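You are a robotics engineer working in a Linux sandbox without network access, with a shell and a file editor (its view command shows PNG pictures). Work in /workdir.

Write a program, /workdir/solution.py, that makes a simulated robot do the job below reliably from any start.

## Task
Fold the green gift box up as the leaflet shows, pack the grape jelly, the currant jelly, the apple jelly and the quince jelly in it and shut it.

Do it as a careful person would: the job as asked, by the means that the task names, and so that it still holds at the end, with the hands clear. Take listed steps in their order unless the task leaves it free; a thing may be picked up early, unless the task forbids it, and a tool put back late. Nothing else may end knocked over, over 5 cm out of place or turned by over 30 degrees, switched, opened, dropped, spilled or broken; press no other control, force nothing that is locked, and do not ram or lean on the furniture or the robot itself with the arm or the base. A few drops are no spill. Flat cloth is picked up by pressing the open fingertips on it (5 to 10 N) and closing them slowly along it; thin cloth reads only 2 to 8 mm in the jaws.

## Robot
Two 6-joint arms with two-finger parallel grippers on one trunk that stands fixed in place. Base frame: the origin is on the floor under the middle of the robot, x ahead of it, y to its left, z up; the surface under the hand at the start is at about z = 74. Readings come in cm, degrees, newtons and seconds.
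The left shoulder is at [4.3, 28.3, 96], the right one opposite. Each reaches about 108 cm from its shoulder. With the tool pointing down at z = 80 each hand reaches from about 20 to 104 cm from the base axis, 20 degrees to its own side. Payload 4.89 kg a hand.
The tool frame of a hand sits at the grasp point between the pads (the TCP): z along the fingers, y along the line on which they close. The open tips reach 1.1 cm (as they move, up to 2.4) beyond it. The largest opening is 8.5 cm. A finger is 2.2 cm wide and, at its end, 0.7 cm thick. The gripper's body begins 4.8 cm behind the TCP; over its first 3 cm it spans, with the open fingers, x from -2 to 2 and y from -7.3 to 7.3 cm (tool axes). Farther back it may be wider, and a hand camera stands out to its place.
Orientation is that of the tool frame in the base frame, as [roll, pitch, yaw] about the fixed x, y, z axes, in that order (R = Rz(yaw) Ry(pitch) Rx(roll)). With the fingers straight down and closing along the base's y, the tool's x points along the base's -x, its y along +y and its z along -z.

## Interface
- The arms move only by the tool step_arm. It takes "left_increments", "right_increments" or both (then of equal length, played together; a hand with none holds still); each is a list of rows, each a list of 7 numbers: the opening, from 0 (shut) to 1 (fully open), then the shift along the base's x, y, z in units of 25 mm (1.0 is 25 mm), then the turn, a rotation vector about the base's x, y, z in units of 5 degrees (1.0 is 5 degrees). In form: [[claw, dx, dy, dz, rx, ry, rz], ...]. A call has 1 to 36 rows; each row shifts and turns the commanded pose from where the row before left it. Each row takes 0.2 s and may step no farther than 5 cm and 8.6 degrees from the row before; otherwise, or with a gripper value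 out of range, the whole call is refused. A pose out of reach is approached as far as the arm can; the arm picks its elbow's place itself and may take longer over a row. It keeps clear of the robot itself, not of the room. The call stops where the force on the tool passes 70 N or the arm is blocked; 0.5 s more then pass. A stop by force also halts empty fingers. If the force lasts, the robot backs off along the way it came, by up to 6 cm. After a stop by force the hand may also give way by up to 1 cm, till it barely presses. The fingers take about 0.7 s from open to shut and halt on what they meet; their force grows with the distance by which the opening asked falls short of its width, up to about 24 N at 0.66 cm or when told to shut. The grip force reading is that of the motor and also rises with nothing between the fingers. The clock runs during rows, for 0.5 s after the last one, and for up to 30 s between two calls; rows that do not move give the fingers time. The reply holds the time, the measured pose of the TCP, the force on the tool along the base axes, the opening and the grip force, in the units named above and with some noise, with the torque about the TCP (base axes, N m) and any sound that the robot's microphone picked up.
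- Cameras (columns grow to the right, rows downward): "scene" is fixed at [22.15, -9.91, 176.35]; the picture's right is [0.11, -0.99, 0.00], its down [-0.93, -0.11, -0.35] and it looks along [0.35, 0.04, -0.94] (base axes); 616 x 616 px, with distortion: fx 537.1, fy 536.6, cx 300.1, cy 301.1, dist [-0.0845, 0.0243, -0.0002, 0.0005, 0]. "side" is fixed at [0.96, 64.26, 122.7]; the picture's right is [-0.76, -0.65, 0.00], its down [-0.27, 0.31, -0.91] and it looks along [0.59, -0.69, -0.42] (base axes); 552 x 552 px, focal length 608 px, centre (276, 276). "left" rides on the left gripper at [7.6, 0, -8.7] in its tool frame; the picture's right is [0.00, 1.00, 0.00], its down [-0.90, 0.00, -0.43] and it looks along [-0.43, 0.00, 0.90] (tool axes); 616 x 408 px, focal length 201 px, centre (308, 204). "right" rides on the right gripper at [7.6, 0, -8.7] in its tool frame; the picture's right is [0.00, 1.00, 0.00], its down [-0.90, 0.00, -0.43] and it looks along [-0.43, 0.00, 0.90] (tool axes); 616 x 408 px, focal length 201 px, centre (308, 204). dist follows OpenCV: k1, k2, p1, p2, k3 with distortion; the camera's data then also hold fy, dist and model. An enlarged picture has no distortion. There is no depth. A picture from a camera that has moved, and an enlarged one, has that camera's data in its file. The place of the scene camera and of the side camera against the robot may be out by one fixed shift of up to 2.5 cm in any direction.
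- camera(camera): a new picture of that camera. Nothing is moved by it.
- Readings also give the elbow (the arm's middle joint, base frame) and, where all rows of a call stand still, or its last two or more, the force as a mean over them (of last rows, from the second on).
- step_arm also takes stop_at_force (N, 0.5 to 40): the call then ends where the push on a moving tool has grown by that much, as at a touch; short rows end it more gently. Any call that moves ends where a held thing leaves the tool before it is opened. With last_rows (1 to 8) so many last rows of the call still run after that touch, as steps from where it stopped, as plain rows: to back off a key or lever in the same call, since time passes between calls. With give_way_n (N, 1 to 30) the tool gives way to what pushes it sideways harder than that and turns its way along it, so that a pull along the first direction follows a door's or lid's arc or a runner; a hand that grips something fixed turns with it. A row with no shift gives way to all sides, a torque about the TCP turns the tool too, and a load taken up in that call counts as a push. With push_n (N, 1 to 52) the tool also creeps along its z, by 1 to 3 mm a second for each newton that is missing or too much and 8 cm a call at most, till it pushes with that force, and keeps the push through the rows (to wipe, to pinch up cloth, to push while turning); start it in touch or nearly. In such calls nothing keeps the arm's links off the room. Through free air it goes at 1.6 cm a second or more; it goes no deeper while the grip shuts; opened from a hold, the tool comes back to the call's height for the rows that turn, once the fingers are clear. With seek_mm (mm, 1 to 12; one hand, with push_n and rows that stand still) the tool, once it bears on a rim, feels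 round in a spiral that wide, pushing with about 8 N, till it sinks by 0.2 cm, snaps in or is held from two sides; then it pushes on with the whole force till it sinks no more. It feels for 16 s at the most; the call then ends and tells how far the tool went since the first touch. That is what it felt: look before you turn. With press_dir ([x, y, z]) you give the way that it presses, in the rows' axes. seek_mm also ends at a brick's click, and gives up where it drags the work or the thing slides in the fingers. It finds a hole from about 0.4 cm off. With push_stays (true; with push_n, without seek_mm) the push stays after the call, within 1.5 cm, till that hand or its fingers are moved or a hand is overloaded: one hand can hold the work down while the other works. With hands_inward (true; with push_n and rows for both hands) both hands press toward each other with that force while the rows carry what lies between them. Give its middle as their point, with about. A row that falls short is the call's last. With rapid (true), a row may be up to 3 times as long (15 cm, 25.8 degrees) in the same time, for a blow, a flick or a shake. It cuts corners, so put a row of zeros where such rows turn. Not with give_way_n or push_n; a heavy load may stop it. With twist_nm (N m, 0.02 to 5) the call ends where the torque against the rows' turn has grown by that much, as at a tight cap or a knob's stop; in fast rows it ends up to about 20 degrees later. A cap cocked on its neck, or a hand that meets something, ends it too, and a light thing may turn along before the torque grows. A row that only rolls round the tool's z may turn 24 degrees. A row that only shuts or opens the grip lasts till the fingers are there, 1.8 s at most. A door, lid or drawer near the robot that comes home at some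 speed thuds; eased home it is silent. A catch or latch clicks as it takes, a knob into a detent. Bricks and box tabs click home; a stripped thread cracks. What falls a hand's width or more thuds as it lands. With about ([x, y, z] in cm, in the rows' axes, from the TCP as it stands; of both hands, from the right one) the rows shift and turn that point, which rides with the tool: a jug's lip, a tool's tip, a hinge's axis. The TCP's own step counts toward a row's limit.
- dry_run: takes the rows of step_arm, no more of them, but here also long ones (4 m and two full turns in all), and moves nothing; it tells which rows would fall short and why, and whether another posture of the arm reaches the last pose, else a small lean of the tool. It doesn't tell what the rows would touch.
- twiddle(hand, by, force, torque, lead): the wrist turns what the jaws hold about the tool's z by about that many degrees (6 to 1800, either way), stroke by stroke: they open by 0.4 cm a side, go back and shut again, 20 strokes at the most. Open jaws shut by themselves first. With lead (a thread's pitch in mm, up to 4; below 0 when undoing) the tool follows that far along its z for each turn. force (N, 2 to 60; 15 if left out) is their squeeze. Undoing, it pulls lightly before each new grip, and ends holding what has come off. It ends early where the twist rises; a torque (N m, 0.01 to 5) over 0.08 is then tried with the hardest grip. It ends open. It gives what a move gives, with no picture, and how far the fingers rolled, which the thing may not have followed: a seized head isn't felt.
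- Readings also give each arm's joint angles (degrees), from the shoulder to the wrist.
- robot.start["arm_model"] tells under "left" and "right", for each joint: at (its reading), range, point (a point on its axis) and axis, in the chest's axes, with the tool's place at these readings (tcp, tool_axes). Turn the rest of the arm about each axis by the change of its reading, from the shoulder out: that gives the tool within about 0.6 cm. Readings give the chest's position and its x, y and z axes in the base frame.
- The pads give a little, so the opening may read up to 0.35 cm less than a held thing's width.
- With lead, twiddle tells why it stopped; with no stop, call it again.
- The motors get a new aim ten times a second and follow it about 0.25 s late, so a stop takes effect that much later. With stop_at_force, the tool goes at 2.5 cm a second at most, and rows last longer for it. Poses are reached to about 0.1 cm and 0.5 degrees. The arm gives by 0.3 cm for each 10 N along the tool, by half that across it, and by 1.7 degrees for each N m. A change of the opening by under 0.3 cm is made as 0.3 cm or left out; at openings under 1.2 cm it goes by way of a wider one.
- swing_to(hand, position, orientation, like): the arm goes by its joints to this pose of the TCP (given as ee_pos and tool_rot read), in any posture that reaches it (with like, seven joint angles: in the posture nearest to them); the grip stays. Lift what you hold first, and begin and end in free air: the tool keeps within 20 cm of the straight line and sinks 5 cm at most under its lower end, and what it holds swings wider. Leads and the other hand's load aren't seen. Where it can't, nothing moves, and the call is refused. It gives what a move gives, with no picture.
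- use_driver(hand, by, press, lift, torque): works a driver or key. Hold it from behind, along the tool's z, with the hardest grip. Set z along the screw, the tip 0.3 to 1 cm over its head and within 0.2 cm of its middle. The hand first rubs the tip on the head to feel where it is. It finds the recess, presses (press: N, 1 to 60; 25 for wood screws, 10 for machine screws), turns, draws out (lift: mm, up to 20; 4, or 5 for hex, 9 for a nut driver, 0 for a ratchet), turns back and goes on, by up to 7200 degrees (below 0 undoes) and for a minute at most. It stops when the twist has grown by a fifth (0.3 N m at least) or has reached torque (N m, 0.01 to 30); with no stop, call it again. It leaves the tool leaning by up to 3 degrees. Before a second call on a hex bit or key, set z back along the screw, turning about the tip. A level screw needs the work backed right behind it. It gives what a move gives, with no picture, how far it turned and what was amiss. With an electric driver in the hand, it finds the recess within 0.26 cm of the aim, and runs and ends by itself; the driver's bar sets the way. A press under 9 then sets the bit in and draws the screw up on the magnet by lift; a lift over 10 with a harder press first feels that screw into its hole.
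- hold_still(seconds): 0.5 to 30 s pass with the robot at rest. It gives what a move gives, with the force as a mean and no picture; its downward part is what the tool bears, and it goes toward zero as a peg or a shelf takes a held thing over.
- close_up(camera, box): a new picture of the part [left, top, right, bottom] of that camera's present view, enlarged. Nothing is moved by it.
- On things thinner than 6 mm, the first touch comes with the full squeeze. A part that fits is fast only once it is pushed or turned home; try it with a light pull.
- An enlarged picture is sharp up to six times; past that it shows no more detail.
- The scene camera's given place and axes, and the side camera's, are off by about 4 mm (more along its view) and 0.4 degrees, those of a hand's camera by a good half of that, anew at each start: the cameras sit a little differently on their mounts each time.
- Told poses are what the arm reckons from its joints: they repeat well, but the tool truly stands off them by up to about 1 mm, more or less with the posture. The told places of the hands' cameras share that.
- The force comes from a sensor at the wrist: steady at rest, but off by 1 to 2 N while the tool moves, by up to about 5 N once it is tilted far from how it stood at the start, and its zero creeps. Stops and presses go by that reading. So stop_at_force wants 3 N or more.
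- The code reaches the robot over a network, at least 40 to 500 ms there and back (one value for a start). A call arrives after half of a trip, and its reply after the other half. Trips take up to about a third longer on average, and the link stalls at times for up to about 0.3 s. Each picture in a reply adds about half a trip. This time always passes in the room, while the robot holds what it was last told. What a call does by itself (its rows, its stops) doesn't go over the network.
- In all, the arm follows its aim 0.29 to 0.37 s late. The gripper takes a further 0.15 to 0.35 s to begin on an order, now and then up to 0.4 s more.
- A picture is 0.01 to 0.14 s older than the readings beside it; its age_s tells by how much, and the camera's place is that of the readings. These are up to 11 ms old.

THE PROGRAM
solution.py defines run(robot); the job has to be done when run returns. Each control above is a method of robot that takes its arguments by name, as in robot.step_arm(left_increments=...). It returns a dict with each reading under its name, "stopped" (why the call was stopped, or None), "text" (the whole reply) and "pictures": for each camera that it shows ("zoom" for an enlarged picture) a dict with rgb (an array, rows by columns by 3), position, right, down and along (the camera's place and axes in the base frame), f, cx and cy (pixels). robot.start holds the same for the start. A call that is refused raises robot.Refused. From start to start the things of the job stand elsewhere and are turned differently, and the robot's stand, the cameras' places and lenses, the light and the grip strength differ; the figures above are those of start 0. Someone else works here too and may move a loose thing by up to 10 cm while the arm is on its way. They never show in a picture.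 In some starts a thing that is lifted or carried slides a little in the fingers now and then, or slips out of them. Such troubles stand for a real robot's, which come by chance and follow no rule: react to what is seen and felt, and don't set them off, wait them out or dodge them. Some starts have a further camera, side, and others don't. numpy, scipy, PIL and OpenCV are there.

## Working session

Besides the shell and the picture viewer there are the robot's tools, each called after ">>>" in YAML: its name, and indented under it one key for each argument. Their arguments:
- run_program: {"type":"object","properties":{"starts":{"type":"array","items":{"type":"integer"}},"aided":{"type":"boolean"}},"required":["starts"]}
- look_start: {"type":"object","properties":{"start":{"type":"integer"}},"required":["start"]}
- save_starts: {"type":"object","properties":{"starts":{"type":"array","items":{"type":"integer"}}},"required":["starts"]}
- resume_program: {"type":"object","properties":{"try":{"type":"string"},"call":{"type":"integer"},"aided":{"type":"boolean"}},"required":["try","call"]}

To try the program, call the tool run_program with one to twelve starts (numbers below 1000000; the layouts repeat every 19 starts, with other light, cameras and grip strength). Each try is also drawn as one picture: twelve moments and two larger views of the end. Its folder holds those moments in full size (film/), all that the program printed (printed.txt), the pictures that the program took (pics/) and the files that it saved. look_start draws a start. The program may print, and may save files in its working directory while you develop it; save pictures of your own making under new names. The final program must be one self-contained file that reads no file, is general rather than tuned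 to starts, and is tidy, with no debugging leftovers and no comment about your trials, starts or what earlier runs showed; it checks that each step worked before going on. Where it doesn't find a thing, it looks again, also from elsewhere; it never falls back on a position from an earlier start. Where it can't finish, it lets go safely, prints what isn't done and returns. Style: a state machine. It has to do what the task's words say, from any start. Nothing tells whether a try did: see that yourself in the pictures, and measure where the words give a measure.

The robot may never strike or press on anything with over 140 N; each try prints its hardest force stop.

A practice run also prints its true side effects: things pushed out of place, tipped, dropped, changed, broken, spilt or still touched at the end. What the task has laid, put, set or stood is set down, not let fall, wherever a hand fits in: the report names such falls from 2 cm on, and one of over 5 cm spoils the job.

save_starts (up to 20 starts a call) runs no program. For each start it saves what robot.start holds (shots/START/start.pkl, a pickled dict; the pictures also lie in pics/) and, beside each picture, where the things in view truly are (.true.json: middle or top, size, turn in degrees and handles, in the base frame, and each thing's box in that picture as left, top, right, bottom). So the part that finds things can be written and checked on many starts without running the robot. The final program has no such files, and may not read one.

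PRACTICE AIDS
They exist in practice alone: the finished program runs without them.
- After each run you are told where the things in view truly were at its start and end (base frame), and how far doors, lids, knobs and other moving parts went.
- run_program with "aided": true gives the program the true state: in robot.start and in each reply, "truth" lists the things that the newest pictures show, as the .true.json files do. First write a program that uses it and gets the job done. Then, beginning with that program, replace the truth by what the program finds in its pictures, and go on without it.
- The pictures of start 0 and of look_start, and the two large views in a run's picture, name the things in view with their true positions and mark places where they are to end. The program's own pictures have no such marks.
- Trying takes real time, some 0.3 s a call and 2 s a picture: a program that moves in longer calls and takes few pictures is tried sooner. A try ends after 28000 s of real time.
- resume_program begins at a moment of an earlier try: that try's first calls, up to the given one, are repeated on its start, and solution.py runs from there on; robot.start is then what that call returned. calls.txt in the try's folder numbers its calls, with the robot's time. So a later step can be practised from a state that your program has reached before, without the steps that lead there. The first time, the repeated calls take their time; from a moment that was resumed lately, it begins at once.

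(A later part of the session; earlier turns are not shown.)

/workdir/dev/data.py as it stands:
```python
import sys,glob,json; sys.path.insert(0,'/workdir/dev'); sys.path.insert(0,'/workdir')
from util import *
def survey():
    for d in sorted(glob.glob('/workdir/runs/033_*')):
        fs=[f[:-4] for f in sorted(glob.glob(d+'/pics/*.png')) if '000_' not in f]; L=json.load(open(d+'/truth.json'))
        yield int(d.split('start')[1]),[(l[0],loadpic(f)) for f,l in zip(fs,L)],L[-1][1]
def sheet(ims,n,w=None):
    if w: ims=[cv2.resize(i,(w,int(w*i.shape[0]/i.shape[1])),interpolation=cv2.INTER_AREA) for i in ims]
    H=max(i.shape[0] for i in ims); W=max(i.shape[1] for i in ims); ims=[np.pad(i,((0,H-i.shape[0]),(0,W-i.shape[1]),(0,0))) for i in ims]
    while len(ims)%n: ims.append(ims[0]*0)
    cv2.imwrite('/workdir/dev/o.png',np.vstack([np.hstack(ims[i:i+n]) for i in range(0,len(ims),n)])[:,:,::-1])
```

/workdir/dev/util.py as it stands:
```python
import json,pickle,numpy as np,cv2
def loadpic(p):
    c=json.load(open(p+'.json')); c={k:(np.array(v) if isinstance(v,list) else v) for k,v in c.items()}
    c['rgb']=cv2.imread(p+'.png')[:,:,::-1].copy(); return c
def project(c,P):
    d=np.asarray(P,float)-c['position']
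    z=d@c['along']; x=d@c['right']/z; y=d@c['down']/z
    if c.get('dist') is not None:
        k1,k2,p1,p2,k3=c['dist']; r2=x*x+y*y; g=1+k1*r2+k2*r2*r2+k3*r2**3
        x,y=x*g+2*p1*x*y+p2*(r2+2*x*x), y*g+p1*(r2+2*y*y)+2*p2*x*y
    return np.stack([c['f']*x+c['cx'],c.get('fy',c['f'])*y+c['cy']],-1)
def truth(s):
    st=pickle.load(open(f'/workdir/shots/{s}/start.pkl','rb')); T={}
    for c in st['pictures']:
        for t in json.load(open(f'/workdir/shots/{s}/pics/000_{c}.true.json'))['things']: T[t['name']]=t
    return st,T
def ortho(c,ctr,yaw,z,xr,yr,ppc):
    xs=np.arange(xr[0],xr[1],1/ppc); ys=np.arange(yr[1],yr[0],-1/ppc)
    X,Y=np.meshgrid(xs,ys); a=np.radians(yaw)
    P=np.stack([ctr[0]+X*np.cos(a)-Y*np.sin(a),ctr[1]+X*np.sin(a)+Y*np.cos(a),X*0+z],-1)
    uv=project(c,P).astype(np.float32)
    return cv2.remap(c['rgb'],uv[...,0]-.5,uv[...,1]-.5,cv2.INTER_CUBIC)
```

```bash
cd /workdir && cat dev/src/60_bench.py dev/src/90_job.py
```

```text
# --------------------------------------------------------------------------- moves at the box

HALF_FINGER = 1.1
UNSEEN_BLANK = Box({"x": 70.0, "y": 0.0, "z": 74.0, "heading": 0.0})  # the middle of where the survey searches
SURVEY_STATIONS = (
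    {"left": Pose(vec(58, 20, 110), pointing_down(180), 1.0), "right": Pose(vec(58, -24, 110), pointing_down(180), 1.0)},
    {"left": Pose(vec(72, 22, 108), pointing_down(90), 1.0), "right": Pose(vec(72, -30, 108), pointing_down(-90), 1.0)})
FURTHER_STATIONS = (
    {"left": Pose(vec(62, 38, 100), pointing_down(180), 1.0), "right": Pose(vec(62, -45, 100), pointing_down(180), 1.0)},
    {"left": Pose(vec(80, 34, 104), pointing_down(180), 1.0), "right": Pose(vec(80, -38, 104), pointing_down(180), 1.0)})


def require(condition, trouble):
    if not condition:
        raise Setback(trouble)


def camera_turn(axes):
    """How far the hand's camera is turned away from facing the robot."""
    return np.degrees(np.arctan2(-axes[1, 0], -axes[0, 0]))


class Bench:
    """What the robot knows of the table, and the looks and moves that the job's steps are made of."""

    def __init__(self, robot):
        self.robot, self.arms = robot, Arms(robot)
        self.mounts = {hand: np.zeros(6) for hand in HANDS}
        self.box, self.table = UNSEEN_BLANK, None
        self.views = []  # the newest ones
        self.jars = {}  # name: place

    # ---- poses

    @property
    def hands(self):
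        """The hand on the side of the box's front and the hand on the side of its lid."""
        return HANDS if self.box.axes[1, 1] < 0 else HANDS[::-1]

    def tool(self, camera=0.0, lean=0.0):
        """Tool axes with the camera toward this heading of the box frame and the wrist leaning to the lid."""
        local = self.box.axes @ turn((-1, 0, 0), lean) @ pointing_down(camera)
        return np.stack([local[:, 0], np.cross(local[:, 2], local[:, 0]), local[:, 2]], 1)

    def at(self, point, axes, grip=0.0):
        """The pose with the fingertips at this point of the box frame."""
        return Pose(self.box.to_base(point) - axes[:, 2] * finger_reach(grip), axes, grip)

    def bearing(self, point, side, camera, lean, depth=0.0):
        """The pose in which the shut fingers, from this side along y, bear the point `depth` above their tips."""
        c, s = cos_sin(lean)
        return self.at(point + depth * vec(0, -s, -c) + side * HALF_FINGER * vec(0, c, -s), self.tool(camera, lean))

    def shifted(self, pose, by):
        return pose._replace(place=pose.place + self.box.axes @ by)

    def tip(self, hand):
        return self.box.from_base(self.arms.tip(hand))

    def force(self, hand):
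        return self.arms.force(hand) @ self.box.axes

    # ---- moves

    def free_height(self):
        return max(8.0, self.box.corners()[:, 2].max() - self.box["z"] + 2.5)

    def raised(self, pose, height=None):
        tip = pose.place[2] + pose.axes[2, 2] * finger_reach(pose.grip) - self.box["z"]
        return pose._replace(place=pose.place + UP * max(0.0, (height or self.free_height()) - tip))

    def route(self, hand, goal, *via, height=None):
        """Up, across to above the goal and down to it.  Wide turns go by way of the camera facing the robot."""
        start, end = self.raised(self.arms.pose(hand), height), self.raised(goal, height)
        turns = camera_turn(start.axes), camera_turn(end.axes)
        if abs(turns[0] - turns[1]) > 120 and not via:
            via = [Pose((start.place + end.place) / 2, pointing_down(180 + np.mean(turns)), goal.grip)]
        return [*(within_reach(hand, self.raised(pose, height)) for pose in (start, *via, end)), goal]

    def go(self, goals):
        self.arms.travel({hand: self.route(hand, goal) for hand, goal in goals.items()})

    def shift(self, hand, by, **options):
        return self.arms.move(hand, self.shifted(self.arms.aim[hand], by), **options)

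    def ease(self, hand, *poses):
        """A slow move on which the hand should meet nothing."""
        require(not self.arms.move(hand, *poses, touch=8.0), "something is in the hand's way")

    def land(self, hand, point, axes, grip=0.0):
        """From above, sets the fingertips down on the surface that is at this point."""
        point = vec(*point)
        self.arms.holding.discard(hand)
        touched = self.arms.move(hand, self.at(point + 0.7 * UP, axes, grip), touch=4.0) or self.arms.move(
            hand, self.at(point - 0.8 * UP, axes, grip), touch=4.0, shift=0.4)
        require(touched and abs(self.tip(hand)[2] - point[2]) < 0.7, "the fingers did not land where expected")

    def press(self, hand, force):
        """Presses down with this force and keeps it up while the other hand works."""
        for _ in range(3):
            missing = force - self.force(hand)[2]
            if abs(missing) < 0.12 * force + 1:
                break
            self.shift(hand, missing * vec(0.0065, 0, -1 / 34), shift=0.5)
        self.arms.holding.add(hand)

    # ---- looks

    def shoot(self, hands=HANDS):
        views = [View(hand, self.robot.camera(camera=hand)["pictures"][hand]) for hand in hands]
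        for view in views:
            view.mount(self.mounts[view.hand])
        return views

    def observe(self, expected=None):
        """Looks from where the hands are.  Panels with an expected angle may turn out to be at any other."""
        self.views = self.shoot()
        self.accept(locate_box(self.box.changed(expected or {}), self.views, list(expected or ())))

    def accept(self, box):
        require(fit_quality(box, self.views) > 0.62, "the box does not look as it should")
        self.box = box

    def confirm(self):
        """Makes sure that the box has stayed in its place while the hands were on their way."""
        before = self.box
        self.observe()
        require(self.box.apart(before) < 1.5, "the box has been moved")

    def park(self, front=(0, -16), lid=(0, 16)):
        height = max(12.0 if self.box.lid_lies_flat else 17.0, self.free_height())
        self.go({hand: within_reach(hand, self.at((*spot, height), self.tool()))
                 for hand, spot in zip(self.hands, (front, lid))})

    def look(self, expected=None, **spots):
        """Takes the hands off the box and looks at it from above, once more if it is not where it was."""
        self.box = self.box.changed(expected or {})
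        for _ in range(3):
            before = self.box
            self.park(**spots)
            self.observe({name: self.box[name] for name in expected or ()})
            if self.box.apart(before) < 4.0:
                break

    def overlook(self, stations):
        """The views from high above the table, a pair for each station."""
        pairs = []
        for station in stations:
            self.arms.travel({hand: self.route(hand, pose, height=26.0) for hand, pose in station.items()})
            pairs.append(self.shoot())
        return pairs

    # ---- room to work

    def nearer_hand(self, *places):
        return max(HANDS, key=lambda hand: min(spare_reach(hand, place + 34 * UP) for place in places))

    def stand_aside(self, hand, *places):
        """A pose for this hand, out of the way of the other one's work at these places."""
        side = 1 if hand == "left" else -1
        y = side * max(20.0, max(side * place[1] for place in places) + 28.0)
        return Pose(vec(min(self.box["x"], 70.0), y, self.box["z"] + 22.0), pointing_down(180), 1.0)

    def hover(self, spots, *places):
        """Brings these hands above their spots of the box; a hand with none keeps away from the places."""
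        self.go({hand: self.at((*spots[hand], self.free_height()), self.tool()) if hand in spots
                 else self.stand_aside(hand, *places) for hand in HANDS})

    def drag(self, goal):
        """Slides the box to the goal's place with fingertips pressed on its floor and, to turn it, on its lid."""
        def usable(hand, spot):
            places = np.array([box.to_base((*spot, 0)) for box in (self.box, goal)])
            return spare_reach(hand, places + 35 * UP).min() > 0 and self.table.from_edge(places).min() > 1

        front, lid = self.hands
        spots = {front: (0, -3), lid: (0, 24) if usable(lid, (0, 24)) else (0, 15)}
        if not (self.box.lid_lies_flat and all(usable(hand, spot) for hand, spot in spots.items())):
            spots = {self.nearer_hand(self.box.origin, goal.origin): (0, 1)}
        self.hover(spots, self.box.origin, goal.origin)
        self.confirm()
        for hand, spot in spots.items():
            self.land(hand, (*spot, CARD), self.tool())
        for hand in spots:
            self.press(hand, 15.0)

        def moved(pose, part):
            swing = turn(UP, part * wrap(goal["heading"] - self.box["heading"]))
            middle = self.box.origin + part * (goal.origin - self.box.origin)
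            return Pose(middle + swing @ (pose.place - self.box.origin), swing @ pose.axes, 0.0)

        parts = (0.2, 0.4, 0.6, 0.8, 1.0, 1.0, 1.0)
        self.arms.play({hand: [moved(self.arms.aim[hand], part) for part in parts] for hand in spots}, 1.2, 2.5)
        self.arms.play({hand: [self.shifted(self.arms.aim[hand], 1.5 * UP)] for hand in spots}, 0.5)
        self.box = goal
        self.look()

    def make_room(self, needs):
        """Drags the box to where the first of these needs is met, and if possible the later ones too."""
        for _ in range(3):
            for jar in find_jars(self.views, self.box.origin, 50.0, 0.25):
                if jar.score > 0.6 and 2 < np.linalg.norm(jar.place - self.jars.get(jar.name, jar.place)) < 12:
                    self.jars[jar.name] = jar.place
            goal = better_place(self.box, needs, self.table, list(self.jars.values()))
            if goal is None:
                return
            self.drag(goal)
# ------------------------------------------------------------------------------ state machine

JELLIES = ("grape", "currant", "apple", "quince")


class Job(Packer):
    """Each state does one step and checks it, and may name the state to go on with instead of the next one.

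    After a setback the job frees its hands, finds the box again and tries the step once more.
    """

    ATTEMPTS = 6

    def __init__(self, robot):
        super().__init__(robot)
        self.attempts = Counter()
        self.state = "find the blank"
        self.changing = []  # the panels that the present step may have moved
        self.states = {
            "find the blank": self.survey,
            "fold the near side": lambda: self.side(NEAR, [NEAR_SIDE_NEEDS, FAR_SIDE_NEEDS, EAR_NEEDS, FRONT_NEEDS]),
            "fold the far side": lambda: self.side(FAR, [FAR_SIDE_NEEDS, EAR_NEEDS, FRONT_NEEDS]),
            "fold the front ears": lambda: self.ears(-1, "front"),
            "fold the back ears": lambda: self.ears(1, "back"),
            "fold and lock the front wall": self.front_wall,
            "fold the back wall": self.back_wall,
            "fold the flap and the wings": self.lid_panels,
            "stand the box on its floor": self.stand_level,
            **{f"pack the {name} jelly": (lambda name=name: self.pack(name)) for name in JELLIES},
            "check the contents": self.contents,
            "shut the lid": self.shut,
        }

    def work(self):
        order, troubled = [*self.states, None], False
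        while self.state and self.attempts[self.state] < self.ATTEMPTS:
            try:
                if troubled:
                    self.recover()
                troubled = False
                self.state = self.states[self.state]() or order[order.index(self.state) + 1]
            except (Setback, self.robot.Refused) as trouble:
                print(f"{self.state}: {trouble}")
                self.attempts[self.state] += 1
                troubled = True
        try:
            self.let_go()
            self.withdraw()
        except (Setback, self.robot.Refused) as trouble:
            print(f"withdrawing: {trouble}")
        left = order[order.index(self.state):-1]
        print("Not done: " + ", ".join(left) if left else "The box is folded, packed and shut.")

    @property
    def effort(self):
        """Grows with each failed attempt at the present step."""
        return min(self.attempts[self.state], 3)

    # ---- recovery

    def let_go(self):
        """Puts a carried jar back where it stood and draws both hands back from the box."""
        self.arms.holding.clear()
        self.arms.loaded = False
        if self.load and self.holds_jar(self.load.hand):
            self.put_back()
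        self.load = None
        for hand in HANDS:
            pose = self.arms.pose(hand)
            if self.arms.width(hand) > pose.grip * FULL_OPENING + 0.12:
                pose = pose._replace(grip=min(1.0, pose.grip + 0.45))
                self.arms.move(hand, *[pose] * 5)
            if pose.place[2] < self.box["z"] + 15:
                self.arms.move(hand, pose._replace(place=pose.place - 3.0 * pose.axes[:, 2]), shift=1.0)

    def recover(self):
        self.let_go()
        if self.table:
            self.views = self.overlook(SURVEY_STATIONS[:1])[0]
            self.accept(locate_box(self.box, self.views, self.changing, 25.0))
            self.look({name: self.box[name] for name in self.changing})

    def withdraw(self):
        self.go({hand: self.stand_aside(hand, self.box.origin) for hand in HANDS})

    # ---- states

    def survey(self):
        """Finds the blank, the jars and the table's edges, and sets the hands' cameras right on the blank."""
        pairs = self.overlook(SURVEY_STATIONS)
        self.views, place = sum(pairs, []), {"x": 3.0, "y": 3.0, "heading": 5.0}
        self.accept(fit_box(search_box(UNSEEN_BLANK, self.views, 30.0, range(0, 360, 5)), self.views, place))

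        hand = self.nearer_hand(self.box.origin)
        self.hover({hand: (0, 0)}, self.box.origin)
        self.arms.move(hand, self.at((0, 0, 3.0), self.tool()))
        touched = self.arms.move(hand, self.at((0, 0, -2.0), self.tool()), touch=4.0, shift=0.4)
        require(touched, "the table is not to be felt")
        self.box = self.box.changed({"z": self.arms.tip(hand)[2] - CARD})
        self.look()
        pairs.append(self.views)
        require(all(locate_box(self.box, pair, []).apart(self.box) < 1.5 for pair in pairs), "the blank has been moved")

        views = sum(pairs, [])
        self.box = fit_box(self.box, views, place, self.mounts, reaches=(5, 3, 3, 3))
        self.note_jars(find_jars(views, vec(68, -5, self.box["z"]), 55.0, 0.25))
        self.table = Table(views, self.box, list(self.jars.values()))

    def check(self, least):
        """Makes sure that these panels have stayed up at these angles at least."""
        for name, angle in least.items():
            require(self.box[name] >= angle, f"the {name} stands at only {self.box[name]:.0f} degrees")

    def side(self, sign, needs):
        name, ears = SIDE_NAME[sign] + " side", [f"{SIDE_NAME[sign]} {end} ear" for end in ("front", "back")]
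        self.changing = [name, *ears]
        self.make_room(needs)
        self.fold_side(sign, self.effort)
        self.look({name: 94.0, **dict.fromkeys(ears, -38.0)})
        self.check({name: 83.0})

    def ears(self, end, end_name):
        names = {sign: f"{SIDE_NAME[sign]} {end_name} ear" for sign in (FAR, NEAR)}
        self.changing = list(names.values())
        self.make_room([EAR_NEEDS, FRONT_NEEDS])
        self.fold_ears(end, [sign for sign in names if self.box[names[sign]] < 70] or list(names))
        self.box = self.box.changed({"near side": 88.0, "far side": 88.0})
        self.look(dict.fromkeys(self.changing, 90.0), **({"front": (-12, -16)} if end < 0 else {"lid": (-12, 16)}))
        self.check(dict.fromkeys(self.changing, 60.0))

    def front_wall(self):
        self.changing = ["front wall", "wall top", "inner wall"]
        self.make_room([FRONT_NEEDS, LID_NEEDS])
        if self.box["front wall"] < 25:
            self.raise_front()
            self.look({"front wall": 42.0})
            self.check({"front wall": 25.0})
        self.lock_front()
        self.box = self.box.changed({"wall top": 86.0, "inner wall": 94.0, "near side": 90.0, "far side": 90.0})
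        self.look({"front wall": 90.0})
        self.check({"front wall": 80.0})

    def back_wall(self):
        self.changing = ["back wall"]
        self.make_room([LID_NEEDS, PACK_NEEDS])
        if self.box["back wall"] < 20:
            self.raise_back()
        self.look({"back wall": 35.0})
        self.check({"back wall": 20.0})

    def lid_panels(self):
        least = {"flap": 35.0, "far wing": 86.0, "near wing": 86.0}
        self.changing = ["back wall", *least]
        if self.box.resting_on == "floor":
            self.make_room([LID_NEEDS, PACK_NEEDS])
        self.press_lid_flat()
        if self.box["flap"] < least["flap"]:
            self.fold_flap(self.effort)
            self.box = self.box.changed({"flap": 54.0})
        for sign in (FAR, NEAR):
            name = SIDE_NAME[sign] + " wing"
            if self.box[name] < least[name]:
                self.fold_wing(sign, self.effort)
                self.box = self.box.changed({name: 94.0})
        self.release_lid()
        self.look({name: self.box[name] for name in self.changing}, front=(0, 0), lid=(0, 34))
        self.check(least)

    def stand_level(self):
        self.changing = ["back wall"]
        if self.box.resting_on == "lid":
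            self.level_tray()
            self.look({"back wall": self.box["back wall"]})
        require(self.box.resting_on == "floor", "the box still rests on its lid")
        if not self.packed:
            self.make_room([PACK_NEEDS])

    def pack(self, name):
        if self.box.resting_on == "lid":
            return "stand the box on its floor"
        if name not in self.packed:
            self.pack_jar(name)
        return None

    def contents(self):
        self.count_jars()
        missing = [name for name in JELLIES if name not in self.packed]
        if missing:
            self.attempts[self.state] += 1
            return f"pack the {missing[0]} jelly"
        return None

    def shut(self):
        self.changing = ["back wall", "lid"]
        self.shut_lid()
        self.box = self.box.changed({"flap": 87.0})
        self.look({"back wall": 88.0, "lid": 92.0})
        self.check({"back wall": 82.0, "lid": 82.0})


def run(robot):
    Job(robot).work()
```

```bash
cd /workdir && cat dev/src/70_folds.py; ls runs/037_start69 runs/037_start69/pics | head -80; cat dev/debug.py
```

```text
# -------------------------------------------------------------------------------------- folding

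def posed(panel, x, y, angles):
    """Where a point of the flat blank's underside comes to lie with the panels at these angles."""
    return Box(angles).point(panel, x, y)


def steps(start, end, step):
    return np.linspace(start, end, int(np.ceil(abs(end - start) / step)) + 1)[1:]


class Folder(Bench):
    """The folds.  Card springs back to about 0.6 of its deepest fold, so panels are folded well past upright."""

    DWELL = 7.0  # seconds for which a fold is held so that its crease sets

    def beyond_edge(self, name, along, distance, height):
        """The point this far outward of a flat-lying panel's crease, at this place along the crease."""
        panel = PANELS[name]
        out = vec(*panel.out, 0)
        return out * (panel.hinge + distance) + along * vec(abs(out[1]), abs(out[0]), 0) + height * UP

    def edge_spot(self, name, along, height=0.0):
        reach = PANELS[name].length * cos_sin(np.clip(self.box[name], 0, 90))[0]
        return self.beyond_edge(name, along, reach + HALF_FINGER + 0.7, height)

    def lift_panel(self, hand, holder, name, along, axes, push):
        """Presses the fingertips against a panel's edge and carries it round its crease by friction."""
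        out, begin = vec(*PANELS[name].out, 0), float(np.clip(self.box[name], 0, 90))
        self.land(hand, self.edge_spot(name, along), axes)
        self.press(holder, 50.0)
        self.shift(hand, -1.1 * out - 0.08 * UP, shift=0.3)
        for _ in range(3):
            missing = push * np.clip(1.2 - begin / 40, 0, 1) - self.force(hand) @ out
            if missing < 3:
                break
            self.shift(hand, (-out - 0.4 * max(0.0, -out[0]) * UP) * missing / 30, shift=0.2)
        start = self.shifted(self.arms.aim[hand], UP * self.force(hand)[2] / 30)
        radius = PANELS[name].length - self.force(hand) @ out / 30

        def edge(angle):
            c, s = cos_sin(angle)
            return out * (radius * c + CARD / 2 * s) + UP * (radius * s - CARD / 2 * c)

        parts = vec(3, 6, 10, 14, 19, 25, 32, 40, 48, 57, 66, 75, 85, 95) / 95
        self.arms.move(hand, *[self.shifted(start, edge(begin + part * (95 - begin)) - edge(begin)) for part in parts])

    def fold_over(self, hand, name, along, angle, radius):
        """Folds a raised panel inward to this angle, pushing on its outer face, and lets it spring back."""
        length, axes = PANELS[name].length, self.tool()

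        def outside(distance, height):
            return self.at(self.beyond_edge(name, along, distance + HALF_FINGER, height), axes)

        def on_face(fold):
            c, s = cos_sin(fold)
            return outside(radius * c + CARD / 2 * s, CARD / 2 + radius * s - CARD / 2 * c)

        self.arms.move(hand, outside(0, length + 1.2), outside(length + 0.5, length + 1.2),
                       outside(length + 0.5, 0.4 * length), outside(0.7 * length, 0.4 * length),
                       *map(on_face, steps(54, angle, 11)), shift=2.0)
        self.arms.stay(hand, self.DWELL)
        self.arms.move(hand, *map(on_face, steps(angle, 85, 17)), outside(0.7, length + 1), outside(0, 8), shift=2.0)

    def fold_side(self, sign, effort):
        front, lid = self.hands
        name = SIDE_NAME[sign] + " side"
        self.go({front: self.at(self.edge_spot(name, -1.5, 8.0), self.tool()),
                 lid: self.at((-2 * sign, 3.5, 8.0), self.tool(0, 30))})
        self.confirm()
        self.hold_floor(lid, -2 * sign, 1.5, 30)
        if self.box[name] < 50:
            self.lift_panel(front, lid, name, -1.5, self.tool(), 26.0 + 3 * effort)
        else:
            self.press(lid, 30.0)
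        self.fold_over(front, name, -3.5, 166.0, 3.8)

    def hold_floor(self, hand, x, y, lean, force=None):
        self.arms.move(hand, self.at((x, y, 5.0), self.tool(0, lean)))
        self.land(hand, (x, y, CARD), self.tool(0, lean))
        if force:
            self.press(hand, force)

    def fold_ears(self, end, signs):
        """Sweeps the ears at the front (end -1) or back (end 1) round their upright creases into the box."""
        hand, holder = self.hands if end < 0 else self.hands[::-1]

        def behind(sign, angle, height=1.4):
            c, s = cos_sin(angle)
            along, normal = vec(-sign * s, end * c), vec(sign * c, end * s)
            gap = CARD / 2 + np.abs(normal) @ vec(HALF_FINGER, 1.25)
            return self.at((*(vec(8.65 * sign, 7.06 * end) + 4.0 * along + gap * normal), height), self.tool())

        self.go({hand: behind(signs[0], -65, 8.0), holder: self.at((0, -3 * end, 8.0), self.tool(0, -30 * end))})
        self.confirm()
        self.hold_floor(holder, 0, -3 * end, -30 * end, 20.0)
        for sign in signs:
            self.arms.move(hand, behind(sign, -65, 8.0), shift=4.0)
            self.ease(hand, behind(sign, -65))
            self.arms.move(hand, *[behind(sign, angle) for angle in steps(-65, 155, 13)])
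            self.arms.stay(hand, self.DWELL)
            self.arms.move(hand, *[behind(sign, angle) for angle in steps(155, 75, 16)], behind(sign, 75, 8.0))

    def pinch(self, hand, above, point, axes, thickness):
        """From `above`, straddles a wall and shuts the fingers on it at this point."""
        self.ease(hand, self.at(above, axes, 0.55))
        self.arms.move(hand, self.at(point, axes), shift=0.2)
        self.arms.stay(hand, 0.8)
        require(0.45 * thickness < self.arms.width(hand) < thickness + 0.4, "the fingers missed the wall")

    def unpinch(self, hand):
        self.arms.holding.discard(hand)
        self.arms.move(hand, *[self.arms.pose(hand, 0.45)] * 4)

    def slip_under(self, hand, pose, side):
        """Brings the leaning fingers down outside a lifted edge and then in under it."""
        self.arms.move(hand, self.shifted(pose, (0, 2.5 * side, 4.0)))
        self.ease(hand, self.shifted(pose, (0, 2.5 * side, 0.3)), pose)

    def raise_front(self):
        """Tips the blank up by its near side, gets a finger under the front panels and creases the front wall."""
        front, lid = self.hands

        def under(angle):
            end = posed("inner wall", 4.7, -18.41, {"front wall": angle})
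            return self.bearing(end, -1, 90, -np.clip(85 - angle, 8, 35), 1.5)

        axes = self.tool(90, 15)
        self.go({front: self.at((4.7, -21, 8.0), self.tool(90, -35)), lid: self.at((9.3, 3.5, 8.0), axes, 0.55)})
        self.confirm()
        self.pinch(lid, (9.3, 3.5, 1.9), (8.65, 3.5, 1.9), axes, CARD)
        self.shift(lid, 4.5 * UP, shift=1.0)
        self.arms.holding.add(lid)
        self.slip_under(front, under(13.5), -1)
        require(self.arms.width(lid) > 0.45 * CARD, "the box slipped out of the fingers")
        self.arms.move(lid, self.at((8.65, 3.5, 1.9), axes), shift=0.7, touch=10.0)
        self.press(lid, 15.0)
        self.arms.move(front, *map(under, steps(13.5, 84, 4.5)))
        self.arms.stay(front, 4.0)
        self.arms.move(front, *map(under, steps(84, 38, 10)), self.shifted(under(38), (0, -2.5, 0)))
        self.unpinch(lid)

    def lock_front(self):
        """Rolls the inner wall over the ears, pushes its tabs to their slots and presses them home."""
        front, lid = self.hands

        def against(wall, fold):
            angles = {"front wall": wall, "wall top": min(fold, 90), "inner wall": max(fold - 90, 0)}
            if wall + fold <= 90:
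                return self.bearing(posed("inner wall", 0, -18.16, angles), -1, -90, 0, 1.8)
            point = posed("inner wall", 0, -13.19 - np.interp(fold, (80, 150), (3.6, 4.2)), angles)
            return self.bearing(point, np.clip((wall + fold - 180) / 5, -1, 1), -90, 0)

        wall, fold = self.box["front wall"], max(0.0, self.box["wall top"] + self.box["inner wall"])
        first = against(wall - 7, fold)
        self.go({front: self.raised(first), lid: self.at((0, 5, 8.0), self.tool(0, 33))})
        self.confirm()
        self.hold_floor(lid, 0, 5, 33, 45.0)
        self.arms.move(front, first, *[against(angle, fold) for angle in steps(wall - 7, 90, 5)],
                       *[against(90, angle) for angle in steps(fold, 155, 5)])
        self.arms.move(front, self.at((0, -3.6, 1.1), self.tool(-90, 7)))
        self.arms.heard = ""
        for depth in (5.95, 6.15, 6.35):
            self.seat_tabs(front, depth)
            if "click" in self.arms.heard:
                return
            self.arms.move(front, self.at((0, -3.4, 7.5), self.tool(-90, 7)))
            self.ease(front, self.at((0, -3.4, 1.1), self.tool(-90, 7)))
        raise Setback("the tabs did not click into their slots")

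    def seat_tabs(self, hand, depth):
        """Pushes the inner wall's foot till the fingertips are this far forward, then presses on the wall's top."""
        low, upright = self.tool(-90, 14), self.tool(-90)
        self.arms.move(hand, self.at((0, -3.75, 0.5), low))
        self.arms.move(hand, self.at((0, -depth - 0.2, 0.98), low), shift=0.2)
        for _ in range(4):
            if self.tip(hand)[1] < -depth or self.force(hand)[1] > 24:
                break
            self.shift(hand, (0, -0.25, 0.05))
        self.arms.move(hand, self.at((0, -4.6, 1.2), low), self.at((0, -4.6, 7.0), low), self.at((0, -7.05, 7.0), upright))
        self.arms.move(hand, self.at((0, -7.05, 5.9), upright), self.at((0, -7.05, 5.3), upright), shift=0.3)
        self.press(hand, 22.0)
        self.shift(hand, 2.5 * UP)

    def raise_back(self):
        """Tips the tray by its front wall, gets a finger under the lid's end and creases the back wall."""
        front, lid = self.hands

        def under(angle):
            end = posed("flap", 0, 30.65, {"back wall": angle})
            return self.bearing(end, 1, -90, np.clip(85 - angle, 8, 35), 1.5)

        self.go({front: self.at((0, -7.06, 8.0), self.tool(), 0.55), lid: self.at((0, 33, 8.0), self.tool(-90, 35))})
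        self.confirm()
        self.pinch(front, (0, -7.06, 2.6), (0, -7.06, 2.0), self.tool(), 0.96)
        level, foot = self.arms.aim[front], self.box.to_base((0, -7.55, 0))

        def tipped(angle):
            swing = turn(np.cross(self.box.axes[:, 1], UP), angle)
            return Pose(foot + swing @ (level.place - foot), swing @ level.axes, 0.0)

        self.arms.move(front, tipped(3.5), tipped(7.0))
        self.arms.holding.add(front)
        self.slip_under(lid, under(6.3), 1)
        self.arms.move(front, tipped(3.5), level)
        self.press(front, 10.0)
        self.arms.move(lid, *map(under, steps(6.3, 92, 4.3)))
        self.arms.stay(lid, 3.0)
        self.arms.move(lid, *map(under, steps(92, 30, 10)), self.shifted(under(30), (0, 4, 0)))
        self.unpinch(front)

    def over_lid(self, angle):
        """The pose from which the front hand bears on the lid's inner face with the back wall at this angle."""
        c, s = cos_sin(angle)
        return self.at((0, 7.4 + 10.5 * c - 0.6 * s, CARD / 2 + 10.5 * s + 0.6 * c), self.tool(0, -30))

    def press_lid_flat(self):
        """Presses the lid down on the table; the light tray tips up for it."""
        front, lid = self.hands
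        self.go({lid: self.at((0, 36, self.free_height()), self.tool()), front: self.at((0, 4, 14.0), self.tool(0, -30))})
        self.confirm()
        self.arms.move(front, *map(self.over_lid, (70, 60, 50, 40, 30, 20, 10, 5)))
        self.land(front, (0, 17.9, CARD), self.tool(0, -30))
        self.press(front, 10.0)
        self.box = Box(self.box.state, resting_on="lid")

    def release_lid(self):
        front, lid = self.hands
        self.go({lid: self.at((6, 36, 12.0), self.tool())})
        self.arms.holding.discard(front)
        self.arms.move(front, *map(self.over_lid, (*steps(0, 48, 4), 60, 70)), self.at((0, 6, 17.0), self.tool(0, -30)))
        self.arms.stay(front, 1.0)

    def level_tray(self):
        """Presses the tipped tray down again, which lifts the lid."""
        front, lid = self.hands
        self.go({front: self.at((0, -18, 17.0), self.tool()), lid: self.at((0, 2.5, 17.0), self.tool(0, 30))})
        self.confirm()
        self.ease(lid, self.at((0, 2.5, 5.0), self.tool(0, 30)))
        self.hold_floor(lid, 0, 2.5, 30)
        self.box = Box(self.box.state)

    def fold_flap(self, effort):
        """Creases the flap only lightly: sprung against the inner wall, it is what will hold the lid shut."""
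        front, lid = self.hands
        self.go({lid: self.at(self.edge_spot("flap", 0, 8.0), self.tool(90))})
        self.observe()
        self.lift_panel(lid, front, "flap", 0, self.tool(90), 24.0 + 3 * effort)
        self.arms.stay(lid, 2.0)
        self.shift(lid, 1.5 * UP, shift=0.5)
        self.shift(lid, (0, 2, 3))

    def fold_wing(self, sign, effort):
        front, lid = self.hands
        name = SIDE_NAME[sign] + " wing"
        self.arms.travel({lid: self.route(lid, self.at(self.edge_spot(name, 21.5, 8.0), self.tool()),
                                          self.at((self.tip(lid)[0], 29, 8.0), self.tool()),
                                          self.at((12 * sign, 29, 8.0), self.tool()))})
        self.observe()
        if self.box[name] < 50:
            self.lift_panel(lid, front, name, 21.5, self.tool(), 24.0 + 3 * effort)
        self.fold_over(lid, name, 23.0, 161.0, 3.2)

    def shut_lid(self):
        """One hand backs the box while the other swings the lid over; then the flap is tucked in under way."""
        front, lid = self.hands

        def behind(wall, fold):
            angles = {"back wall": wall, "lid": fold}
            if wall + fold <= 90:
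                return self.bearing(posed("lid", 0, 26.3, angles), 1, 90, np.clip(85 - wall - fold, 10, 35), 2.0)
            radius = np.interp(wall + fold, (120, 150, 166, 180), (11.5, 7, 7, 10))
            return self.bearing(posed("lid", 0, 12.53 + radius, angles), 1, 90, 10)

        def tucking(fold, flap, radius):
            point = posed("flap", 0, 26.32 + radius, {"back wall": 90, "lid": fold, "flap": flap})
            return self.bearing(point, -1, -90, -10)

        wall, fold = self.box["back wall"], max(0.0, self.box["lid"])
        backing, first = self.tool(-90, -25), behind(wall - 8, fold)
        outside = self.shifted(first, (0, 5, 0))
        self.go({front: self.at((0, -10.5, 8.0), backing), lid: self.raised(outside)})
        self.confirm()
        self.ease(front, self.at((0, -10.5, 1.5), backing))
        self.arms.move(front, self.at((0, -8.6, 1.5), backing))
        self.arms.holding.add(front)
        self.ease(lid, outside)
        self.arms.move(lid, first, *[behind(angle, fold) for angle in steps(wall - 8, 90, 5)],
                       *[behind(90, angle) for angle in steps(fold, 64, 5)])
        self.arms.holding = {lid}
        ready = tucking(64, 40, 3.5)
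        self.arms.move(front, self.at((0, -12, 2), backing), self.at((0, -12, 11), backing),
                       self.shifted(ready, (0, -1, 1)), ready,
                       *[tucking(64, flap, np.interp(flap, (50, 108), (3.5, 3))) for flap in steps(40, 108, 10)])
        parts = steps(0, 1, 1 / 6)
        self.arms.play({lid: [behind(90, 64 + 12 * part) for part in parts],
                        front: [tucking(64 + 12 * part, 108 - 2 * part, 3 - 0.8 * part) for part in parts]})
        self.shift(front, (0, -2, 0.5))
        self.shift(front, (0, -6, 4))
        self.arms.move(lid, *[behind(90, angle) for angle in steps(76, 88.5, 3)])
        self.arms.stay(lid, 5.0)
        self.shift(lid, UP, shift=0.3)
        self.shift(lid, 4 * UP, shift=1.0)
runs/037_start69:
calls.txt
film
film.png
log.txt
obs.pkl
pics
printed.txt
saved.pkl
solution.py

runs/037_start69/pics:
000_left.json
000_left.png
000_right.json
000_right.png
000_scene.json
000_scene.png
000_side.json
000_side.png
002_left.json
002_left.png
003_right.json
003_right.png
006_left.json
006_left.png
007_right.json
007_right.png
014_left.json
014_left.png
015_right.json
015_right.png
018_left.json
018_left.png
019_right.json
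019_right.png
021_left.json
021_left.png
023_right.json
023_right.png
026_left.json
026_left.png
027_right.json
027_right.png
029_left.json
029_left.png
030_right.json
030_right.png
033_left.json
033_left.png
034_right.json
034_right.png
036_left.json
036_left.png
037_right.json
037_right.png
040_left.json
040_left.png
041_right.json
041_right.png
043_left.json
043_left.png
045_right.json
045_right.png
048_left.json
048_left.png
049_right.json
049_right.png
051_left.json
051_left.png
052_right.json
052_right.png
055_left.json
055_left.png
056_right.json
056_right.png
058_left.json
058_left.png
059_right.json
059_right.png
# ======== dev only
import builtins, pickle, traceback, time, zlib, base64
np.set_printoptions(precision=2, suppress=True, linewidth=200)
STOP_AT = globals().get('STOP_AT'); RESUME = globals().get('RESUME')
def log(*a):
    with open('log.txt', 'a') as f: builtins.print(*a, file=f)
def print(*a): log('PRINT', *a); builtins.print(*[str(x)[:150] for x in a])
class Spy:
    def __init__(s, r):
        s.r, s.Refused, s.start, s.n, s.T, s.seen, s.t, s.pics = r, r.Refused, r.start, 0, {}, {}, 0, []; s.job = namedtuple('J', 'load')(None); s.note(r.start)
    def note(s, r):
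        for t in r.get('truth') or []:
            o = s.T.get(t['name'])
            if o and 'centre' in t and not t['name'].startswith('green gift box ') and np.linalg.norm(np.subtract(o['centre'], t['centre'])) > 1.5 and 'jelly' in t['name'] and not getattr(s, 'job').load: log('   moved', s.n, t['name'], o['centre'], t['centre'], t.get('tilt'))
            s.T[t['name']] = t; s.seen[t['name']] = s.n
        s.t = r.get('time', s.t)
    def __getattr__(s, k):
        def call(**kw):
            r = getattr(s.r, k)(**kw); s.n += 1; s.note(r)
            if k == 'camera': s.pics.append((kw['camera'], s.n))
            st = r.get('stopped')
            if st and 'as was asked' not in st: log('   !', s.n, st[:110])
            if r.get('heard'): log('   heard', s.n, r['heard'])
            return r
        return call
class Stop(Exception): pass
def true_state(spy, box):
    T = spy.T; b = T.get('green gift box'); out = {}
    if not b: return out
    h = wrap(b['yaw'] + 90); out = dict(x=b['centre'][0], y=b['centre'][1], heading=h)
    right = 'near' if np.cos(np.radians(b['yaw'])) < 0 else 'far'; left = 'far' if right == 'near' else 'near'
    for k, t in T.items():
        if k.startswith('green gift box ') and 'now' in t:
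            n = k[15:].replace('right', right).replace('left', left).replace('lid wing', 'wing').replace('lid flap', 'flap')
            out[n] = t['now']; out['age ' + n] = spy.n - spy.seen[k]
    if b.get('tilt', 0) > 5 and 'green gift box lid' in T:
        c, s = cos_sin(h); out['x'], out['y'] = vec(*T['green gift box lid']['centre'][:2]) - 19.42 * vec(c, s)
    return out
def short(n): return ''.join(w[0] for w in n.split()) if ' ' in n else n
class Debug(Job):
    def __init__(s, robot):
        super().__init__(robot); s.obs = []; s.saved = {}; s.t0 = time.time()
        for k, f in list(s.states.items()): s.states[k] = s.wrapped(k, f)
        if RESUME:
            st = pickle.loads(zlib.decompress(base64.b64decode(RESUME)))
            s.box = Box(st['box'], st.get('on', 'floor')); s.mounts = st['mounts']; s.jars = st['jars']; s.table = Table.__new__(Table); s.table.__dict__ = st['table']
            for h in HANDS: s.arms.aim[h] = s.arms.aim[h]._replace(grip=st['grip'][h])
            for k in list(s.states):
                if k == st['state']: break
                del s.states[k]
            s.state = st['state']; s.packed = st.get('packed', {})
            s.views = s.shoot()
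    def wrapped(s, k, f):
        def g():
            log(f'== {k} call {s.robot.n} t={s.robot.t} real {time.time()-s.t0:.0f}')
            if s.table:
                s.saved[s.robot.n] = dict(state=k, box=dict(s.box.state), on=s.box.resting_on, packed=dict(s.packed), mounts=dict(s.mounts), jars=dict(s.jars), table=s.table.__dict__, grip={h: s.arms.aim[h].grip for h in HANDS})
                pickle.dump(s.saved, open('saved.pkl', 'wb'))
            if STOP_AT and STOP_AT in k: raise Stop()
            return f()
        return g
    def record(s, **kw):
        s.obs.append(dict(pics=s.robot.pics[-2:], allpics=list(s.robot.pics), mounts=dict(s.mounts), T=dict(s.robot.T), state=s.state, **kw)); pickle.dump(s.obs, open('obs.pkl', 'wb'))
    def observe(s, expected=None):
        before = s.box.changed(expected or {}); s.ctx = (before, list(expected or ())); super().observe(expected)
    def accept(s, b):
        before, expected = getattr(s, 'ctx', None) or (s.box, s.changing); s.ctx = None; t = 0
        T = true_state(s.robot, b)
        s.record(before=dict(before.state), on=b.resting_on, doubtful=expected, after=dict(b.state), true=T)
        txt = f"  obs{len(s.obs)-1} c{s.robot.n} ({b['x']:.1f},{b['y']:.1f},{b['heading']:.0f}){'L' * (b.resting_on == 'lid')} q{fit_quality(b, s.views):.2f}"
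        if T: txt += f" e({b['x']-T['x']:.2f},{b['y']-T['y']:.2f},{wrap(b['heading']-T['heading']):.1f})"
        for n in PANELS:
            off = n in T and abs(b[n] - T[n]) > 12 and T['age ' + n] < 3
            if n in (expected or ()) or off: txt += f" {short(n)}={b[n]:.0f}" + (f"/{T[n]:.0f}{'?' if T['age '+n] > 2 else ''}" if n in T else '')
        log(txt); super().accept(b)
    def sight_jar(s, hand, name, place):
        r = super().sight_jar(hand, name, place); t = s.robot.T.get(name + ' jelly')
        s.record(jar=name, place=place, seen=r)
        log(f'  sight{len(s.obs)-1} c{s.robot.n}', hand, name, r, t and (t['centre'], t.get('tilt'))); return r
    def survey(s):
        super().survey(); s.record(survey=True)
        log('  z', round(s.box['z'], 2), 'edges', [(round(float(s.table.centre @ o + d), 1), o[:2]) for o, d in s.table.edges],
            {k[0]: (p[:2].round(1).tolist(), k + ' jelly' in s.robot.T and round(float(np.linalg.norm(p[:2] - s.robot.T[k + ' jelly']['centre'][:2])), 1)) for k, p in s.jars.items()})
    def drag(s, goal): log(f"  drag to ({goal['x']:.1f},{goal['y']:.1f},{goal['heading']:.0f})"); super().drag(goal)
    def show(s, tag, h): log(f'    {tag} c{s.robot.n} tip', s.tip(h), 'F', s.force(h).round(1), 'Fo', s.force(other_hand(h)).round(1), 'w', s.arms.width(h))
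    def lift_panel(s, hand, *a): super().lift_panel(hand, *a); s.show('lifted', hand)
    def pinch(s, hand, *a):
        try: super().pinch(hand, *a)
        finally: s.show('pinch', hand)
    def seat_tabs(s, hand, d):
        s.tabs = hand; super().seat_tabs(hand, d); s.tabs = None
    def shift(s, hand, by, **k):
        r = super().shift(hand, by, **k)
        if getattr(s, 'tabs', 0) and by[1]: s.show('tabs', hand)
        return r
    def set_down(s, hand, pose):
        name = s.load.name; t = s.robot.T.get(name + ' jelly'); p = s.arms.pose(hand).place
        if t and s.robot.n - s.robot.seen[name + ' jelly'] < 4:
            d = vec(*t['centre']) - p
            if np.linalg.norm(d - vec(0, 0, -1.2)) > 0.45 or t.get('tilt', 0) > 3: log('   moved in hand', name, d, t.get('tilt'), s.arms.width(hand))
        super().set_down(hand, pose)
    def count_jars(s): super().count_jars(); log('  packed', {k[0]: v[:2].round(1).tolist() for k, v in s.packed.items()})
    def press(s, hand, f):
        super().press(hand, f)
        if f == 22: s.show('press', hand)
def run(robot):
    j = Debug(Spy(robot)); j.robot.job = j
    try: j.work()
    except Stop: pass
    except Exception: log(traceback.format_exc()[-900:]); builtins.print('ERR')
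    log(f'end call {j.robot.n} t={j.robot.t} real {time.time()-j.t0:.0f}')
```

```bash
cd /workdir && cat runs/037_start69/log.txt | cut -c1-250 | head -40; cat dev/obs.py; cat dev/t8.py | head -30
```

```text
== find the blank call 0 t=0.0 real 0
  obs0 c6 (74.2,-6.1,98) q0.98 e(-0.05,-0.04,0.1)
  obs1 c12 (74.1,-6.4,98) q0.96 e(-0.14,-0.27,0.0)
  z 74.03 edges [(-61.6, array([-1.,  0.])), (32.5, array([-0.02,  1.  ]))] {'a': ([73.2, -54.2], 78.4), 'c': ([68.2, -37.5], 0.2), 'q': ([87.8, -46.8], 0.4)}
== pack the grape jelly call 12 t=19.2 real 28
PRINT pack the grape jelly: the grape jelly is not to be seen
  obs3 c27 (74.3,-6.3,98) q0.97 e(0.11,-0.16,0.0)
  obs4 c30 (74.1,-6.2,98) q0.97 e(-0.06,-0.13,-0.0)
== pack the grape jelly call 30 t=47.9 real 66
PRINT pack the grape jelly: the grape jelly is not to be seen
  obs5 c45 (74.3,-6.2,98) q0.97 e(0.10,-0.13,0.0)
  obs6 c48 (74.1,-6.2,98) q0.96 e(-0.07,-0.14,-0.0)
== pack the grape jelly call 48 t=75.2 real 100
PRINT pack the grape jelly: the grape jelly is not to be seen
  obs7 c63 (74.3,-6.2,98) q0.97 e(0.09,-0.10,0.0)
  obs8 c66 (74.1,-6.2,98) q0.97 e(-0.06,-0.14,-0.0)
== pack the grape jelly call 66 t=102.5 real 135
PRINT pack the grape jelly: the grape jelly is not to be seen
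  obs9 c81 (74.3,-6.2,98) q0.97 e(0.09,-0.15,0.0)
  obs10 c84 (74.1,-6.2,98) q0.97 e(-0.08,-0.11,-0.0)
== pack the grape jelly call 84 t=129.8 real 170
PRINT pack the grape jelly: the grape jelly is not to be seen
  obs11 c99 (74.3,-6.2,98) q0.97 e(0.07,-0.09,0.0)
  obs12 c102 (74.1,-6.2,98) q0.97 e(-0.08,-0.12,-0.1)
== pack the grape jelly call 102 t=157.3 real 204
PRINT pack the grape jelly: the grape jelly is not to be seen
PRINT Not done: pack the grape jelly, pack the currant jelly, pack the apple jelly, pack the quince jelly, check the contents
end call 115 t=180.3 real 229
"""helpers for recorded observations"""
import sys,glob,pickle,types,time; sys.path.insert(0,'/workdir/dev')
from util import *
from data import sheet
S=types.ModuleType('S'); exec('\n\n\n'.join(open(f).read() for f in sorted(glob.glob('/workdir/dev/src/*.py'))),S.__dict__)
np.set_printoptions(precision=2,suppress=True,linewidth=200)
def load(run):
    d=glob.glob(f'/workdir/runs/{run}')[0]; O=pickle.load(open(d+'/obs.pkl','rb'))
    fs=[f[:-4] for f in sorted(glob.glob(d+'/pics/*.png'),key=lambda f:int(f.split('/')[-1].split('_')[0])) if '/000_' not in f]
    ns=sorted({n for o in O for k in ('pics','allpics') for h,n in o.get(k,[])}); M=dict(zip(ns[::-1],fs[::-1]))
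    if len(ns)!=len(fs): print('pics mismatch',d,len(ns),len(fs))
    for i,o in enumerate(O): o['M']=M; o['dir']=d; o['i']=i; o['tag']=d.split('/')[-1].replace('_start','.')+f':{i}'
    return O
def views(o,key='pics'):
    V=[]
    for h,n in o[key]:
        v=S.View(h,loadpic(o['M'][n])); v.mount(o['mounts'][h]); V.append(v)
    return V
def truebox(o):
    return S.Box({**o['after'],**{k:v for k,v in o['true'].items() if not k.startswith('age')}},o['on'])
def overlay(v,boxes):
    im=v.rgb.astype(np.uint8).copy()
    for b,col in boxes:
        px,loops=v.outlines(b.corners())
        for l in loops: cv2.polylines(im,[np.round(px[l]*8).astype(np.int32)],True,col,1,cv2.LINE_AA,3)
    return im
if __name__=='__main__':
    ims=[]
    for a in sys.argv[1:]:
        r,i=a.split(':'); o=load(r)[int(i)]
        for v in views(o): ims.append(overlay(v,[(S.Box(o['after'],o['on']),(255,0,0)),(truebox(o),(255,255,0))] if 'after' in o else []))
    sheet(ims,2)
"""offline: packing plans from the saved states of a run"""
from obs import *
class R:
    start={**{h+'_ee_pos':[50,0,100] for h in S.HANDS},**{h+'_tool_rot':[180,0,180] for h in S.HANDS},**{h+'_width':8 for h in S.HANDS}}
for d in sorted(glob.glob('/workdir/runs/'+sys.argv[1])):
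    st=[v for v in pickle.load(open(d+'/saved.pkl','rb')).values() if 'grape' in v['state']]
    if not st: continue
    st=st[0]; j=S.Job(R); j.box=S.Box(st['box']); j.jars=dict(st['jars']); j.table=S.Table.__new__(S.Table); j.table.__dict__=st['table']
    f=lambda b:f"({b['x']:.0f},{b['y']:.0f},{b['heading']:.0f})"
    txt=d.split('start')[1]+' '+f(j.box); g=S.better_place(j.box,[S.PACK_NEEDS],j.table,list(j.jars.values()))
    if g: j.box=g; txt+='->'+f(g)
    txt+=f' edge {j.table.from_edge(j.box.origin):.0f}'
    for n in S.JELLIES:
        t=time.time(); h,gr=j.choose_grasp(n); c,w=j.choose_way(n,h,gr); rims=j.box.to_base(j.box.rims())
        txt+=f"\n   {n[0]} {j.box.from_base(gr.place)[:2].round()} {h[0]} cam{S.camera_turn(gr.axes):.0f} lean{np.degrees(np.arccos(-gr.axes[2,2])):.0f} cr{j.crowding(gr,n,rims):.1f} c{c:.1f} reach{min(S.spare_reach(h,S.wrist_of(p)) for p in w):.0f} {[tuple(j.box.from_base(p.place)[:2].round().astype(int).tolist()) for p in w]} {(w[-1].axes[:,0]@j.box.axes)[1]:.0f} {time.time()-t:.1f}s"
        j.packed[n]=j.box.from_base(w[-1].place)*(1,1,0)
    print(txt)
```

```bash
cd /workdir && python - <<'E'
from PIL import Image
fs=['002_left','006_left','014_left','018_left']
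W=Image.new('RGB',(1232,816))
for i,f in enumerate(fs):
    W.paste(Image.open(f'runs/037_start69/pics/{f}.png'),((i%2)*616,(i//2)*408))
W.save('dev/o.png')
E
```

```text
(no output)
```

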